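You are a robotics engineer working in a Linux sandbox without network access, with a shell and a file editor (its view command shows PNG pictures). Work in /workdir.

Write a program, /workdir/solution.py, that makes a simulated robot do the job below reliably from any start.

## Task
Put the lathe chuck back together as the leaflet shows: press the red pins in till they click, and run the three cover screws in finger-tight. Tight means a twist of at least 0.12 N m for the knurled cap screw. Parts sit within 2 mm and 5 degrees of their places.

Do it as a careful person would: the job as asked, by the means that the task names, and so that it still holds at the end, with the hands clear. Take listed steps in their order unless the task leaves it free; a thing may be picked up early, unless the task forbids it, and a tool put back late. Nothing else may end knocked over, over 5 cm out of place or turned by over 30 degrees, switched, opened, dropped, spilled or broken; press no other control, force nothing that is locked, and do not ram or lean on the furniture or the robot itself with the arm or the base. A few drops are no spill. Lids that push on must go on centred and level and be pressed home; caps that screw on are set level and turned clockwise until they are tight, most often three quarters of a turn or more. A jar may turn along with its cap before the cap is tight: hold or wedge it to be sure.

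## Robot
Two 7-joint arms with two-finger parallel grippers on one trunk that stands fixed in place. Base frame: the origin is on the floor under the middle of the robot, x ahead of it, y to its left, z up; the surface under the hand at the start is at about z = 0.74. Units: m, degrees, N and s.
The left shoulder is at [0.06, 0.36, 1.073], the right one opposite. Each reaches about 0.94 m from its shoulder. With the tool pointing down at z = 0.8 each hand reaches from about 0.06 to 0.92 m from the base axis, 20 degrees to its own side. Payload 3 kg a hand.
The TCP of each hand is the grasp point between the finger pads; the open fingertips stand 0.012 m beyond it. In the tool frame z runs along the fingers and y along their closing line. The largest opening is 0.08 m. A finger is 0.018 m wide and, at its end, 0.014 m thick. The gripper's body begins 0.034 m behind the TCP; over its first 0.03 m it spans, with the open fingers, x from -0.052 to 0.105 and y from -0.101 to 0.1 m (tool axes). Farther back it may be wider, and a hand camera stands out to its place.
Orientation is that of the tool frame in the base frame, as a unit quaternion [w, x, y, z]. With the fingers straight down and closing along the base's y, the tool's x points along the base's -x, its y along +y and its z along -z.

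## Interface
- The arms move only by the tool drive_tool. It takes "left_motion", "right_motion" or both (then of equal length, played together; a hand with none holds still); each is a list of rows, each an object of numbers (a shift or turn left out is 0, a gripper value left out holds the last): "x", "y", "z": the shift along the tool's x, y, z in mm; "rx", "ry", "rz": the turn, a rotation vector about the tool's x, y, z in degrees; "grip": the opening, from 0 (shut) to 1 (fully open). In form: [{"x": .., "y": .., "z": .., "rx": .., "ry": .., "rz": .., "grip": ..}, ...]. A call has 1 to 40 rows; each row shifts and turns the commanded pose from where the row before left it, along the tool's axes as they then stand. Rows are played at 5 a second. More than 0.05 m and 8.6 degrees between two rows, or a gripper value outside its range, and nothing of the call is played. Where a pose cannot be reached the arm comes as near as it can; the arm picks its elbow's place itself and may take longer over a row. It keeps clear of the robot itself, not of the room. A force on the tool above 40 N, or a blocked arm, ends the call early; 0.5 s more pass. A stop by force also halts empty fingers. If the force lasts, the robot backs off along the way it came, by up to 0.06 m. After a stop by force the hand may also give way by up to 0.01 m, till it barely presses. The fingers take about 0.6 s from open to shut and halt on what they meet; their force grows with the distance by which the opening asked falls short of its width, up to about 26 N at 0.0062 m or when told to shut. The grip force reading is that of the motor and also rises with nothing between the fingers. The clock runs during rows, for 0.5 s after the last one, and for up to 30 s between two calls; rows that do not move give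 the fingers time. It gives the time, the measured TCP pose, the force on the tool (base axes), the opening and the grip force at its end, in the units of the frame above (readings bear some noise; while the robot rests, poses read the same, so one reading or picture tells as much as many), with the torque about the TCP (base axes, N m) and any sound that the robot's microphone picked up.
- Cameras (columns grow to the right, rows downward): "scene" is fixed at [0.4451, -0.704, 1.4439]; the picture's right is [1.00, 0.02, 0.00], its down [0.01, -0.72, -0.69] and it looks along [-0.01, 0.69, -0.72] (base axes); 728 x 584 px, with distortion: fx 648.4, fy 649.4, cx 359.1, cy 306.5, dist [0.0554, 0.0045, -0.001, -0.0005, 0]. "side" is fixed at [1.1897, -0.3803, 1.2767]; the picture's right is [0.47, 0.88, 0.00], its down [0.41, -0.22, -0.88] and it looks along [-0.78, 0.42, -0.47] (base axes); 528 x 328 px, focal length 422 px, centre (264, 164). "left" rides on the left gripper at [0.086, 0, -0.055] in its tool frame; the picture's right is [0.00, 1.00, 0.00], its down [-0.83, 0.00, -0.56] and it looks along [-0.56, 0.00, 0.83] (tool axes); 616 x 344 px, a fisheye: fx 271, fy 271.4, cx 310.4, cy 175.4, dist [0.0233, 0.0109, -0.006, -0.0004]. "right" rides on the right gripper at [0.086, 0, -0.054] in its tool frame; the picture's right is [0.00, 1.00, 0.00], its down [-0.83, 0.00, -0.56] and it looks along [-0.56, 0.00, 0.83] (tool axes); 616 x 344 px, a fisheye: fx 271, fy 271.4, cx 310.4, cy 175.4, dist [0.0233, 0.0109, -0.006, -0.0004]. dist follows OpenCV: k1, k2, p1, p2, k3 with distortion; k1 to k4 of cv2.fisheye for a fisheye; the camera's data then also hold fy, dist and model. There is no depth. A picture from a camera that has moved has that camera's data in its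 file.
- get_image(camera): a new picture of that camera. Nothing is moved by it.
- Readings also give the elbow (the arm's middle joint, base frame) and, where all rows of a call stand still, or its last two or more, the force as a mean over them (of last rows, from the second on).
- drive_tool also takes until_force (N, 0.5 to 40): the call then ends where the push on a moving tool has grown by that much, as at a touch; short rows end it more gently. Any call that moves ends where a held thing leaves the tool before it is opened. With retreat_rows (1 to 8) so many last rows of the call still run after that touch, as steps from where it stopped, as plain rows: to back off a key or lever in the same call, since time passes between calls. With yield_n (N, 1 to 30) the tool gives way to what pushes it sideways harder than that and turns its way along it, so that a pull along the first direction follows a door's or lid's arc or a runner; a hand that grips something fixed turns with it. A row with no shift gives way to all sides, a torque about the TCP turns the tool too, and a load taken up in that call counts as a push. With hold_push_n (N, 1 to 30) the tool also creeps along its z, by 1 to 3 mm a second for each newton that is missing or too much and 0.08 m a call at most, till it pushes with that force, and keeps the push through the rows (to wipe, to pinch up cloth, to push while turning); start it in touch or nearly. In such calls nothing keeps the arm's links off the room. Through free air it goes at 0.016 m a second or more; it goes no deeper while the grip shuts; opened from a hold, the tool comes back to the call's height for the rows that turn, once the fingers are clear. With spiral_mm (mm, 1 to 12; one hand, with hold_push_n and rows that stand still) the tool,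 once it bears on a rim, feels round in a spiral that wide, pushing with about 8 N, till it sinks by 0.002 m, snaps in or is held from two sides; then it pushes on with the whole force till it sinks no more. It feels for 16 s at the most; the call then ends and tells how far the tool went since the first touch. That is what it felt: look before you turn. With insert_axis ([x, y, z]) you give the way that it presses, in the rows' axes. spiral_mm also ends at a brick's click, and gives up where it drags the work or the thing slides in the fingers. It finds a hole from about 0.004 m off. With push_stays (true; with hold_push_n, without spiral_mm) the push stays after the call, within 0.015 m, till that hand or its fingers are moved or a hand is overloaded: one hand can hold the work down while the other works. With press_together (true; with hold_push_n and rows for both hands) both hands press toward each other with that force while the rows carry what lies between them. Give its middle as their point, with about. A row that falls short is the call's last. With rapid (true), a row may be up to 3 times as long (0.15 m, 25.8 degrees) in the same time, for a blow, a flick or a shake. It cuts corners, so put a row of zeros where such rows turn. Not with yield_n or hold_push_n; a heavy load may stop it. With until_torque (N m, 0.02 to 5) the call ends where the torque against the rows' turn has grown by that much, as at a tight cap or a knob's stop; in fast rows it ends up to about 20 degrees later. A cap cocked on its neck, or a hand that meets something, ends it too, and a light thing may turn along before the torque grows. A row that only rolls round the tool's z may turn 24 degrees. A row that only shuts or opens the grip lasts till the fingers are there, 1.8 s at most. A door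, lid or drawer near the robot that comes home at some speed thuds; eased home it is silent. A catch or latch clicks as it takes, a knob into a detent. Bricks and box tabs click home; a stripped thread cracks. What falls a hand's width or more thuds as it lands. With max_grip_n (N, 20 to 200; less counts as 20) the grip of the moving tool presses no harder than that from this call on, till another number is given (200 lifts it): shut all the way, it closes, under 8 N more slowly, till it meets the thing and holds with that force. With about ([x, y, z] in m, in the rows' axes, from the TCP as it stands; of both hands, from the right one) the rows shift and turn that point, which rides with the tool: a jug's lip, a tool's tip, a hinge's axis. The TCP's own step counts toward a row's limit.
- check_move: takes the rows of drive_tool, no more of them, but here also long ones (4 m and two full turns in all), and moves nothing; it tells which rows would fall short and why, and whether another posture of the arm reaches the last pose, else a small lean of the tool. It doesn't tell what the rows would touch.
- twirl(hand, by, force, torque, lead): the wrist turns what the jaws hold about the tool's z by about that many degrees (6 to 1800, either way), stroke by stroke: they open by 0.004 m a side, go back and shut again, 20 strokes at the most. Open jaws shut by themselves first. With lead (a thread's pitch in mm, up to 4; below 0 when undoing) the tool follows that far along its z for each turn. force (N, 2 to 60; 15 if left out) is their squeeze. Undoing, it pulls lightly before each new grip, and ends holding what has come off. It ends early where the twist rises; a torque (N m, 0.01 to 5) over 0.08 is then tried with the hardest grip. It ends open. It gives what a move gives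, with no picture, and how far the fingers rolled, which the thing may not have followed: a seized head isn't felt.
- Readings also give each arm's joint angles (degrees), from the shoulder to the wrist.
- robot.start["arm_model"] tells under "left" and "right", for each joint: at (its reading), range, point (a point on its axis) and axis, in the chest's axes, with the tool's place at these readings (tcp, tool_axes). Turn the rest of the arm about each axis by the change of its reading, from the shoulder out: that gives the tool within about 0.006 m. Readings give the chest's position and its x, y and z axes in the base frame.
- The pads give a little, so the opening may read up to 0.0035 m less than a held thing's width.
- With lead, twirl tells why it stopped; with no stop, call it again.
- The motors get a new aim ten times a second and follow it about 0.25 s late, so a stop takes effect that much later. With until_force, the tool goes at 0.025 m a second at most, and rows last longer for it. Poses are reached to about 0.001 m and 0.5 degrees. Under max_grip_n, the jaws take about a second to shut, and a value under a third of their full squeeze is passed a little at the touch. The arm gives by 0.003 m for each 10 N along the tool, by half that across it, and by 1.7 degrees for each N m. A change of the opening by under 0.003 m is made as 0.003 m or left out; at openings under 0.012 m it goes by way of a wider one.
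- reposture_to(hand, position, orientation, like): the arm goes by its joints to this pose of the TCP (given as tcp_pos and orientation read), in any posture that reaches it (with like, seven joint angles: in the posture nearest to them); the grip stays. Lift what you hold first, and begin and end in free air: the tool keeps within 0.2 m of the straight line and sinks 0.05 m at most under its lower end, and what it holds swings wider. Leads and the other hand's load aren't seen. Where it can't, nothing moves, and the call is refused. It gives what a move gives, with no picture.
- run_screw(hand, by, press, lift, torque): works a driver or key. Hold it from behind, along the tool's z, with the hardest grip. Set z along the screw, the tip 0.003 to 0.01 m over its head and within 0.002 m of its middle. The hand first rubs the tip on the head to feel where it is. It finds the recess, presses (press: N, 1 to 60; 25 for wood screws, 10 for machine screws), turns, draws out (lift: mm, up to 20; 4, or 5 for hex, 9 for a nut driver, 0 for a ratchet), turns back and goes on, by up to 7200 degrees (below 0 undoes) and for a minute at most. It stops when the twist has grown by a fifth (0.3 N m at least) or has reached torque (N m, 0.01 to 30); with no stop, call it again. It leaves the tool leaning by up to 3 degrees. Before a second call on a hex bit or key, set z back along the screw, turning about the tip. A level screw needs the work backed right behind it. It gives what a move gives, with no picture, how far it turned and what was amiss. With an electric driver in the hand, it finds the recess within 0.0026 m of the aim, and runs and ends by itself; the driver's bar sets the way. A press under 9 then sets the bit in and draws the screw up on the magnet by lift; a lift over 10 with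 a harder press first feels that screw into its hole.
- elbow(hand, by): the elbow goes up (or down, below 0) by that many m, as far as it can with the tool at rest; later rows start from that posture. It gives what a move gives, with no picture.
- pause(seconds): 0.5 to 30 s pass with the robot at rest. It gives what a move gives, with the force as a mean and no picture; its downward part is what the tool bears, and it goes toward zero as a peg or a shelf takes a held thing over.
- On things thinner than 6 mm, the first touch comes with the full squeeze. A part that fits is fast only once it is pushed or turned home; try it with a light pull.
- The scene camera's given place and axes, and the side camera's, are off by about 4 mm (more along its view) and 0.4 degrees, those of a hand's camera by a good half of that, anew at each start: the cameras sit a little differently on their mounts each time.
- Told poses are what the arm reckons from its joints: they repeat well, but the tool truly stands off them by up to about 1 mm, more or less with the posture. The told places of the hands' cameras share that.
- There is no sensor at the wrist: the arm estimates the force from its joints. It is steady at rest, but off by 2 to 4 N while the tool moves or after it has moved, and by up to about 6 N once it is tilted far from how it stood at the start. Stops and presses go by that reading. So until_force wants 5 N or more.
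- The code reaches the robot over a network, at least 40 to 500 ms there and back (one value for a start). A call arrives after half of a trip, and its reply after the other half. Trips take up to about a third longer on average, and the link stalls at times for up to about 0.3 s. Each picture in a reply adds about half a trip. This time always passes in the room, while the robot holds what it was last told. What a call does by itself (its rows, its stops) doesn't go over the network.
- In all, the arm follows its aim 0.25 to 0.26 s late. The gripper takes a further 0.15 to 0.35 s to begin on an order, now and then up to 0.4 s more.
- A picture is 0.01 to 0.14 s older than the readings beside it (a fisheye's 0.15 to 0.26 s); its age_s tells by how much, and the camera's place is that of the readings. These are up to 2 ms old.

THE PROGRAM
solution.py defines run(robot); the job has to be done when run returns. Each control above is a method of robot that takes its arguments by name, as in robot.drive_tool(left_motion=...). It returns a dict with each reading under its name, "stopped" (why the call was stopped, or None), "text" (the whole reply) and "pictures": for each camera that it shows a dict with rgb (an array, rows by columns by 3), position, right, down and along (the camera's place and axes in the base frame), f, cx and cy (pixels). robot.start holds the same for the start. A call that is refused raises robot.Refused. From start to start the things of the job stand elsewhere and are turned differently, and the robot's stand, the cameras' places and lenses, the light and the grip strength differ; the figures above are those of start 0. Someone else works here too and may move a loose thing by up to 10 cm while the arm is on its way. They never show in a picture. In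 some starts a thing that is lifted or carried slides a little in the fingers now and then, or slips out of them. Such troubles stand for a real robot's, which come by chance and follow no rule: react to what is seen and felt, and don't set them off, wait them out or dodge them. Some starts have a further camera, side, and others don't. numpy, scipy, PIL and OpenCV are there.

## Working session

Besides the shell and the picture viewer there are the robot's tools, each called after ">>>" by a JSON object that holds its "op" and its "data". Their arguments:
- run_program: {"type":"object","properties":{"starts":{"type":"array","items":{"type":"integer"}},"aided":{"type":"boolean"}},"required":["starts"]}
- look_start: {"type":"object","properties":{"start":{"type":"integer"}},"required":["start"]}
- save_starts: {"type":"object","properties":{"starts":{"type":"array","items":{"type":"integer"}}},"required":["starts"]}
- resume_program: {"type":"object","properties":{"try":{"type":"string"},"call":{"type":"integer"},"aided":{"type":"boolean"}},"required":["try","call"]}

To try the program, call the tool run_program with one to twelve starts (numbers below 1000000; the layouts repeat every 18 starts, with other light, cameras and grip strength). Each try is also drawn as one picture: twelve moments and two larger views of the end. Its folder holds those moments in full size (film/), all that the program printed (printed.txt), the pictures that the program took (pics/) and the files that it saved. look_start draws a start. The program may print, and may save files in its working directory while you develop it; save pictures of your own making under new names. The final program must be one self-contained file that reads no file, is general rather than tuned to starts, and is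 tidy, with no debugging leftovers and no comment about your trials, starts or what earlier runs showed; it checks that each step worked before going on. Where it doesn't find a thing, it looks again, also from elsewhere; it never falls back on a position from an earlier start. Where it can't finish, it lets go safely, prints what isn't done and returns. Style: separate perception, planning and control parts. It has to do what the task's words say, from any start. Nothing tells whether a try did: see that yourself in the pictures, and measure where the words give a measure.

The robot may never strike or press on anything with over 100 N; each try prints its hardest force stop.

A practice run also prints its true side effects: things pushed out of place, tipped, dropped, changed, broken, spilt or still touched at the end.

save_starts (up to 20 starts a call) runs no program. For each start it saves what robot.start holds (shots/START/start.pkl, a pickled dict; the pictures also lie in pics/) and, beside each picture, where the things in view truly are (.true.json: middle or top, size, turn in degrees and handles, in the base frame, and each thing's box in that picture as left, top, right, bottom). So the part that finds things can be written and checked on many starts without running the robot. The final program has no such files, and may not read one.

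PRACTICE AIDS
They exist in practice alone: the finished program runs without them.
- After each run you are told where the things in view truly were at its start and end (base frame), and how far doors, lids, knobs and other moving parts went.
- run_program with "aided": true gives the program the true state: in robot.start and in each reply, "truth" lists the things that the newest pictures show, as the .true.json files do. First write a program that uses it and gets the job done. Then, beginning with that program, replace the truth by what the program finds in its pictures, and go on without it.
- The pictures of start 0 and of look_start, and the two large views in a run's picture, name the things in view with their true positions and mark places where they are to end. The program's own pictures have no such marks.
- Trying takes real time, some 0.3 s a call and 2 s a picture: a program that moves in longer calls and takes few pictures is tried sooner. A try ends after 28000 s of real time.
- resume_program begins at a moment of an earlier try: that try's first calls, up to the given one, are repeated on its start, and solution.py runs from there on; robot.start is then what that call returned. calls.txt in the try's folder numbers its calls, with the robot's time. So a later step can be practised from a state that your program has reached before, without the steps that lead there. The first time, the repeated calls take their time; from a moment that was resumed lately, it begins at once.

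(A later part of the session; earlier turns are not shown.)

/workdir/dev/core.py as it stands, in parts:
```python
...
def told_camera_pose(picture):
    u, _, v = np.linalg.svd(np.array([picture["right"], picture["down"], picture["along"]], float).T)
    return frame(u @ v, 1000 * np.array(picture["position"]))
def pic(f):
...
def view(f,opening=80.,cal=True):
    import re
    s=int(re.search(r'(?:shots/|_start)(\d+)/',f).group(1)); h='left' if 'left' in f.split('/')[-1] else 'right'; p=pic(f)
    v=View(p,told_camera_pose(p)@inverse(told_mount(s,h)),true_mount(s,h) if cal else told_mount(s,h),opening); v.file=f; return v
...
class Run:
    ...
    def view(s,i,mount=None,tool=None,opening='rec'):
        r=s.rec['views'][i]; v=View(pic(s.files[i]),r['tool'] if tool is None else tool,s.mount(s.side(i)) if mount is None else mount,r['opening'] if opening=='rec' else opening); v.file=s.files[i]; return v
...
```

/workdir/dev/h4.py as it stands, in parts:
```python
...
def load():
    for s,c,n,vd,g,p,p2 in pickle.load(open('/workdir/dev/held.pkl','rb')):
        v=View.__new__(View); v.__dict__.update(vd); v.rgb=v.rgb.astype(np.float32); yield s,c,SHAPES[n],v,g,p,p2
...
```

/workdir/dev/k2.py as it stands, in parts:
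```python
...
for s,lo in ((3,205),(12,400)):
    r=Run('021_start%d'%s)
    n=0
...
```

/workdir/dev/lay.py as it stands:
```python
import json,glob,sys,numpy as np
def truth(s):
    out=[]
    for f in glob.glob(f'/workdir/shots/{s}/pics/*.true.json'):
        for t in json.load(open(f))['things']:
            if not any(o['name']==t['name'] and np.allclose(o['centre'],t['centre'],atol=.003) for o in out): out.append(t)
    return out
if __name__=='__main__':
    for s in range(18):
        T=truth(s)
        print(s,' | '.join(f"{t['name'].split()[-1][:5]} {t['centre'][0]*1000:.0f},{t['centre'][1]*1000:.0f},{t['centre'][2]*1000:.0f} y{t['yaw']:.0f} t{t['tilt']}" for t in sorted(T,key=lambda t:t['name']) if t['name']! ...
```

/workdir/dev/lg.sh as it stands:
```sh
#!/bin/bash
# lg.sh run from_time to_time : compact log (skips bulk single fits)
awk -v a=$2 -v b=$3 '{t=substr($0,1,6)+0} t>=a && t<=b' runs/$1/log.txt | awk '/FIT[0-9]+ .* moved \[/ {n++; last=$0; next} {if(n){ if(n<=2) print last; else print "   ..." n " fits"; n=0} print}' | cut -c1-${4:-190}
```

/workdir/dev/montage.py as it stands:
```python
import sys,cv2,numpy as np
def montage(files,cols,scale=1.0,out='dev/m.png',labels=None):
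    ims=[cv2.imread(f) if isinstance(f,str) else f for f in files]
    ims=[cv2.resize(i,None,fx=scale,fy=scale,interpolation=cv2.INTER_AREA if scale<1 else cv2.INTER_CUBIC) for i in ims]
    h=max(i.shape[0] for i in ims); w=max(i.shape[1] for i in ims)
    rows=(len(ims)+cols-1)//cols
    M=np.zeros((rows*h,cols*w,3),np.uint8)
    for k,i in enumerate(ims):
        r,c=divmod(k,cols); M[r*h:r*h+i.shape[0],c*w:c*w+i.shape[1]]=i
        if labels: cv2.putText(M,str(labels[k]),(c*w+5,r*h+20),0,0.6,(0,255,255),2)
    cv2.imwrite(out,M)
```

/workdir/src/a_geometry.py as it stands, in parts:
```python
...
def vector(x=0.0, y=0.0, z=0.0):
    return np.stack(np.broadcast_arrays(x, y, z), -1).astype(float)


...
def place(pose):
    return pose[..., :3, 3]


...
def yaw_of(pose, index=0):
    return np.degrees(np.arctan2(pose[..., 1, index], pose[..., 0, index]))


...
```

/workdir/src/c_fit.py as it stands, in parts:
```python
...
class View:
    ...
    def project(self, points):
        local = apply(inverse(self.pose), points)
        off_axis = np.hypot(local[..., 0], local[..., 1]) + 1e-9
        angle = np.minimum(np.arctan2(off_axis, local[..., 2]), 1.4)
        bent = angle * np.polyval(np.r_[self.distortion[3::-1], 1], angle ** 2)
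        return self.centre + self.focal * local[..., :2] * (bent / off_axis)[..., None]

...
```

```bash
cd /workdir; cat > dev/k6.py <<'E'
from core import *
S={}
for d in sorted(glob.glob('/workdir/runs/021_*')):
    r=Run(d)
    for k,f in enumerate(r.rec['fits']):
        if f['fn']=='fit_shape' and len(f['views'])==1:
            sp=tuple(np.round(np.asarray(f['spread'],float),2)); a=f['a']
            kind='there' if a and a[0]==(4,2,1.2) else 'held' if a and a[0]==(5,3,2,1.5,1.2) and sp[0]==.5 else 'offered' if a and a[0]==(5,3,2,1.5,1.2) else None
            if kind=='there' and f['pose'][2,3]>770 : kind='released'
            if kind: S.setdefault((kind,f['shape']),[]).append(f['score'])
        if f['fn']=='best_fit' and len(f['views'])==2 and f['shape'] in('scroll gear','thrust ring','cover','chuck'): S.setdefault(('close',f['shape']),[]).append(f['score'])
for k,v in sorted(S.items()): v=np.sort(v); print(k,len(v),v[:7].round(2),'med %.2f'%np.median(v))
E
cd dev; python k6.py; cd ..; grep -h "NOTE cover" runs/021*/log.txt | cut -c8-80;  grep -h "NOTE height" runs/021*/log.txt | awk '{print $NF}' | sort -n | tr '\n' ' '
```

```text
('close', 'chuck') 24 [0.37 0.42 0.43 0.44 0.44 0.45 0.45] med 0.48
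('close', 'cover') 19 [0.09 0.34 0.34 0.34 0.36 0.38 0.38] med 0.39
('close', 'scroll gear') 13 [0.34 0.37 0.4  0.41 0.42 0.43 0.43] med 0.43
('close', 'thrust ring') 15 [0.51 0.56 0.56 0.56 0.56 0.57 0.57] med 0.57
('held', 'cover') 9 [0.32 0.35 0.36 0.37 0.38 0.38 0.39] med 0.38
('held', 'pinion') 40 [0.2  0.26 0.27 0.28 0.28 0.28 0.28] med 0.33
('held', 'red pin') 29 [0.29 0.31 0.32 0.33 0.33 0.34 0.34] med 0.36
('held', 'screw') 27 [0.36 0.38 0.4  0.45 0.5  0.51 0.51] med 0.55
('held', 'scroll gear') 13 [0.17 0.28 0.29 0.3  0.31 0.32 0.32] med 0.32
('held', 'thrust ring') 12 [0.12 0.47 0.47 0.48 0.48 0.48 0.48] med 0.48
('offered', 'red pin') 35 [0.34 0.37 0.38 0.38 0.38 0.39 0.4 ] med 0.41
('offered', 'screw') 30 [0.22 0.36 0.42 0.43 0.43 0.43 0.44] med 0.48
('released', 'cover') 9 [0.31 0.32 0.34 0.35 0.36 0.36 0.36] med 0.36
('released', 'pinion') 36 [0.1  0.1  0.1  0.1  0.11 0.11 0.11] med 0.14
('released', 'red pin') 33 [0.13 0.14 0.15 0.17 0.29 0.31 0.32] med 0.35
('released', 'screw') 27 [0.22 0.22 0.23 0.27 0.27 0.28 0.3 ] med 0.41
('released', 'scroll gear') 12 [0.13 0.15 0.16 0.16 0.17 0.18 0.19] med 0.18
('released', 'thrust ring') 12 [0.32 0.33 0.35 0.35 0.36 0.36 0.38] med 0.37
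('there', 'cover') 9 [0.3  0.31 0.33 0.34 0.34 0.35 0.36] med 0.34
('there', 'pinion') 45 [0.18 0.24 0.24 0.25 0.25 0.25 0.26] med 0.34
('there', 'red pin') 58 [0.01 0.01 0.01 0.01 0.01 0.01 0.01] med 0.46
('there', 'screw') 56 [0.16 0.17 0.19 0.24 0.33 0.35 0.38] med 0.46
('there', 'scroll gear') 13 [0.36 0.39 0.39 0.4  0.4  0.4  0.4 ] med 0.40
('there', 'thrust ring') 15 [0.01 0.02 0.49 0.5  0.51 0.51 0.51] med 0.52
NOTE cover [-0.74  0.3   0.48  0.06 -0.34 -0.58]
NOTE cover [ 0.31  0.11 -0.2  -0.03  0.1  -0.06]
NOTE cover [-0.1  -0.14 -0.26 -0.1   0.26 -0.26]
NOTE cover [ 0.53  0.42 -0.68  0.1  -0.26  0.02]
NOTE cover [-0.23 -0.21  0.38 -0.14 -0.01  0.02]
NOTE cover [ 0.26 -0.23 -0.69 -0.21  0.21  0.05]
NOTE cover [-0.2   0.32  0.06  0.21  0.29 -0.51]
NOTE cover [-0.35 -0.01 -0.04  0.1   0.3   0.1 ]
NOTE cover [ 0.19 -0.03 -0.3   0.09 -0.09 -0.35]
-0.49 -0.25 -0.25 -0.23 -0.22 -0.13 -0.11 -0.08 -0.05 -0.04 -0.03 -0.03 0.01 0.01 0.03 0.05 0.08 0.15 0.16 0.17 0.18 0.19 0.22 0.22 0.24 0.24 0.25 0.25 0.26 0.26 0.26 0.28 0.29 0.34 0.35 0.36 0.36 0.36 0.38 0.39 0.39 0.41 0.42 0.42 0.43 0.45 0.46 0.54 0.55 0.58 0.6 0.62 0.8 1.01 1.1 1.11 4.38 4.39 4.5 4.63 4.88 5.23 5.33 5.34 5.43 5.47 5.54 5.54 5.56 5.57 5.58 5.63 5.64 5.66 5.75 5.76 5.77 5.8 5.84 5.85 5.98 5.99 6.0 6.04 6.05 6.16 6.18 6.26 6.28 6.81 
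```

```bash
cd /workdir; dev/lg.sh 021_start17 690 712 230 | grep -v "fits"; grep -E "FIT[0-9]+ leaflet" runs/021_start17/log.txt | cut -c1-200 | sed 's/pics \[[^]]*\]//' | tail -3; cd dev; python - <<'E'
from core import *
r=Run('021_start17')
L=[f for f in r.rec['fits'] if f['shape']=='leaflet']; print(yaw_of(L[0]['pose']),yaw_of(L[-1]['pose']))
print([(t['name'],t['centre'],t['size'],t['yaw']) for t in truth(17) if t['name'] not in('pinion','retaining pin','knurled cap screw')])
E
ls /workdir/runs/021_start17/film | head -20
```

```text
 690.3  #274 r J [ 721.5 -190.6 1060.5] F [-0.5 -0.2 -1.7] w 79.8 [ 13  47   7  47 -10 108 -13]  
 690.3 FIT6654 leaflet pics [250, 252, 255, 257, 259, 261, 264, 266, 268, 270, 273, 275] at [758.29 -36.57 742.08] axis [ 0. -0.  1.] score 0.39  
 690.3 FIT6655 block pics [250, 252, 255, 257, 259, 261, 264, 266, 268, 270, 273, 275] at [ 520.63 -212.32  740.27] axis [-0.  0.  1.] score 0.51  
 690.3 FIT6656 cover pics [250, 252, 255, 257, 259, 261, 264, 266, 268, 270, 273, 275] at [492.58 408.04 739.22] axis [-0.02 -0.02  1.  ] score 0.35  
 701.3  #276 r m3 [ 721.9 -190.9 1084.9] F [-1.  -0.6 -0.5] w 79.8 j7 -13  
 703.5  #277 r J [ 858.  -352.3 1009.2] F [-1.8 -7.6 34.5] w 79.3 [ -8  47   6  61  18  64 -70]  
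 704.4  #278 r m8 [ 857.2 -353.6 1008.3] F [-4.7 -0.4  3.2] w 79.8 j7 -70  stopped in row 2 (right hand): the force on the tool passed its limit at 58 N (the readings are from after the stop); the commanded pose is now the measure
 704.4 SETBACK a move of the right hand was stopped: stopped in row 2 (right hand): the force on the tool passed its limit at 58 N (the readings are from after the stop); the commanded pose is now the measured one
 707.9  #279 r J [ 399.3 -470.4 1050.3] F [ 0.4 -0.5 -1.1] w 79.8 [ -8 -34 -10 154  -6  59 -12]  
 710.2  #280 r J [427.8 -83.1 878.8] F [-0.9 -0.7  0.3] w 79.8 [ 21   6  16 145  -3  30 -51]  
 644.3 FIT6648 leaflet  at [758.53 -36.84 741.15] axis [ 0. -0.  1.] score 0.38  
 665.1 FIT6651 leaflet  at [758.58 -36.79 741.21] axis [ 0. -0.  1.] score 0.38  
 690.3 FIT6654 leaflet  at [758.29 -36.57 742.08] axis [ 0. -0.  1.] score 0.39  
-6.788045381551041 -6.638817641175019
[('scroll gear', [0.475, 0.179, 0.752], [0.099, 0.099, 0.024], 161.0), ('thrust ring', [0.343, 0.122, 0.744], [0.052, 0.052, 0.008], 105.0), ('back cover', [0.489, 0.4, 0.75], [0.126, 0.121, 0.02], -12.0), ('leaflet', [0.756, -0.036, 0.873], [0.42, 0.193, 0.265], -97.0), ('parts block', [0.521, -0.211, 0.749], [0.21, 0.157, 0.018], -98.0)]
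00_0s.png
01_33s.png
02_61s.png
03_96s.png
04_121s.png
05_159s.png
06_203s.png
07_258s.png
08_333s.png
09_481s.png
10_616s.png
11_760s.png
```

```bash
cd /workdir/dev; python - <<'E'
from core import *
r=Run('021_start17')
i=[k for k,v in enumerate(r.rec['views']) if v['call']==275][0]
a=cv2.imread('/workdir/shots/17/pics/000_scene.png'); b=cv2.imread(r.files[i]); c=cv2.imread(r.files[i-4])
im=np.zeros((688,728+616,3),np.uint8); im[:584,:728]=a; im[:344,728:]=b; im[344:,728:]=c; cv2.imwrite('m.png',im)
print([ (v['call'],place(v['tool']).round()) for v in r.rec['views'][i-4:i+1]])
E
```

```text
[(266, array([ 481.,  400., 1054.])), (268, array([ 451.,   10., 1068.])), (270, array([ 722.,  189., 1060.])), (273, array([ 450.,  -13., 1068.])), (275, array([ 722., -191., 1060.]))]
```

View /workdir/dev/m.png

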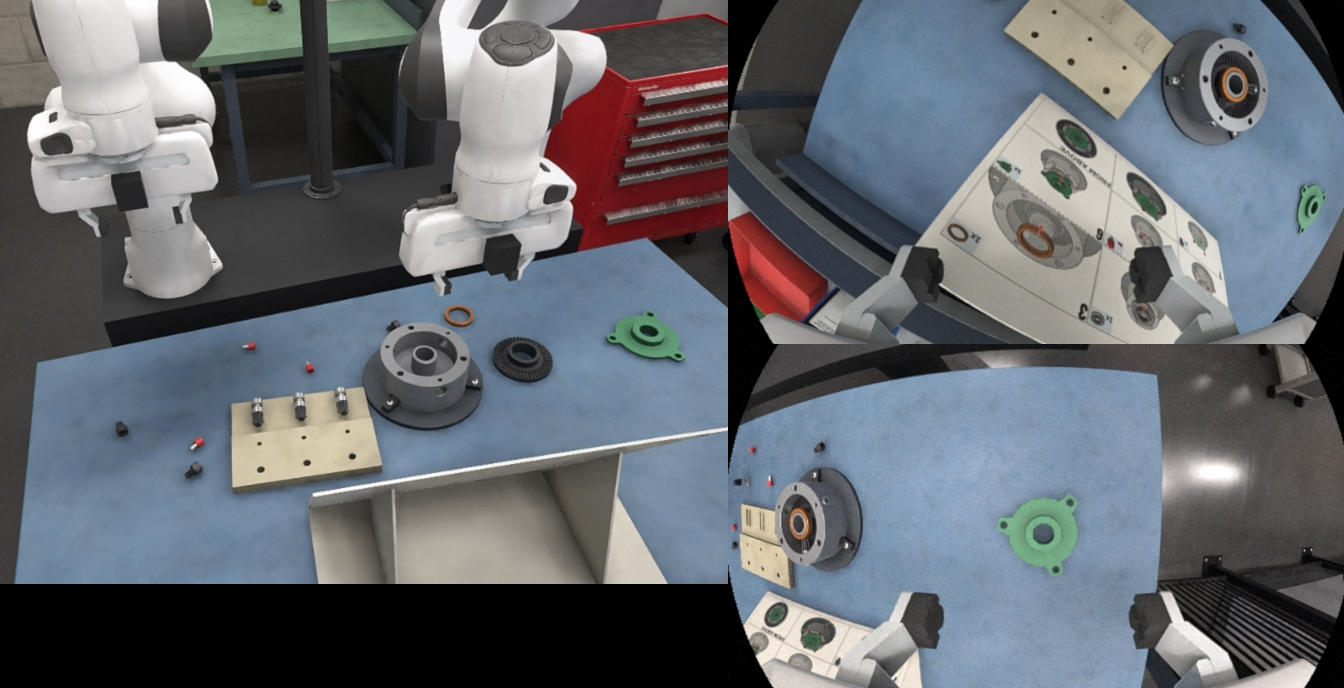

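```bash
cd /workdir/dev; python - <<'E'
from core import *
ims=[]
for d in ['021_start%d'%s for s in (2,3,5,6,8,10,12,13,14,15,16,17)]:
    r=Run(d); i=[k for k,v in enumerate(r.rec['views']) if v['tool'][0,3]>700 and v['tool'][1,3]<-300][0]
    v=r.view(i); im=cv2.imread(r.files[i])
    for x,c in ((900,(0,255,255)),(1000,(0,0,255))):
        for p in v.project(vector(x,np.arange(-700,100,20),740)): cv2.circle(im,tuple(p.astype(int)),2,c,-1)
    cv2.putText(im,d[9:],(10,30),0,1,(255,255,255),2); ims.append(cv2.resize(im,None,fx=.68,fy=.68))
cv2.imwrite('m.png',np.vstack([np.hstack(ims[i:i+3]) for i in range(0,12,3)]))
E
```

```text
(no output)
```

View /workdir/dev/m.png

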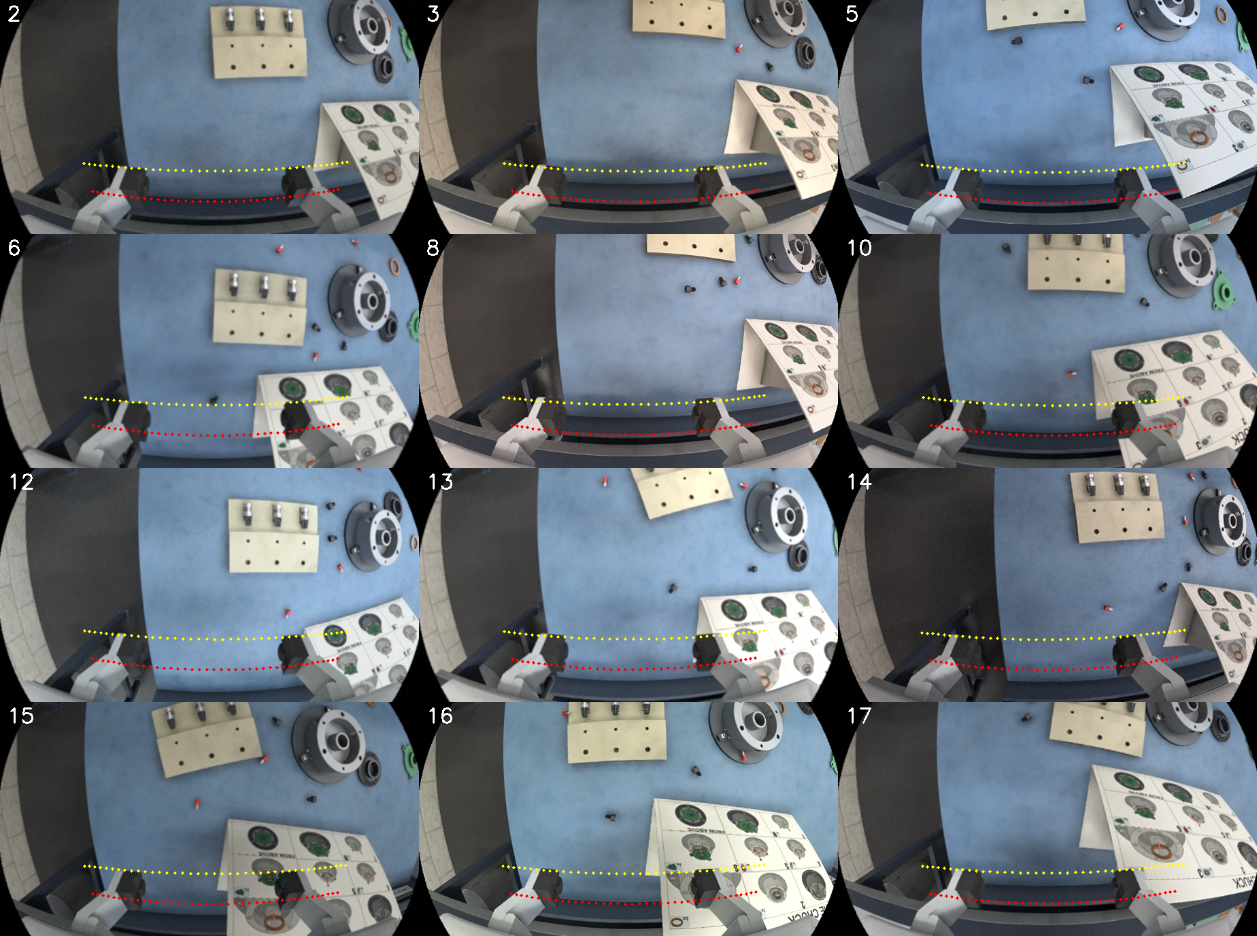

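```bash
cd /workdir/dev; python - <<'E'
from core import *
import os
ims=[]
for s in (0,1,2,3,4,5,6,7,8,9,10,11):
    f=f'/workdir/shots/{s}/pics/000_scene.png'; im=cv2.imread(f); d=json.load(open(f[:-4]+'.json'))
    im=cv2.resize(im,(320,240)); cv2.putText(im,'%d %s'%(s,np.round(d['position'],2)),(5,20),0,.5,(0,255,255),1); ims.append(im)
cv2.imwrite('m.png',np.vstack([np.hstack(ims[i:i+4]) for i in range(0,12,4)]))
E
```

```text
(no output)
```

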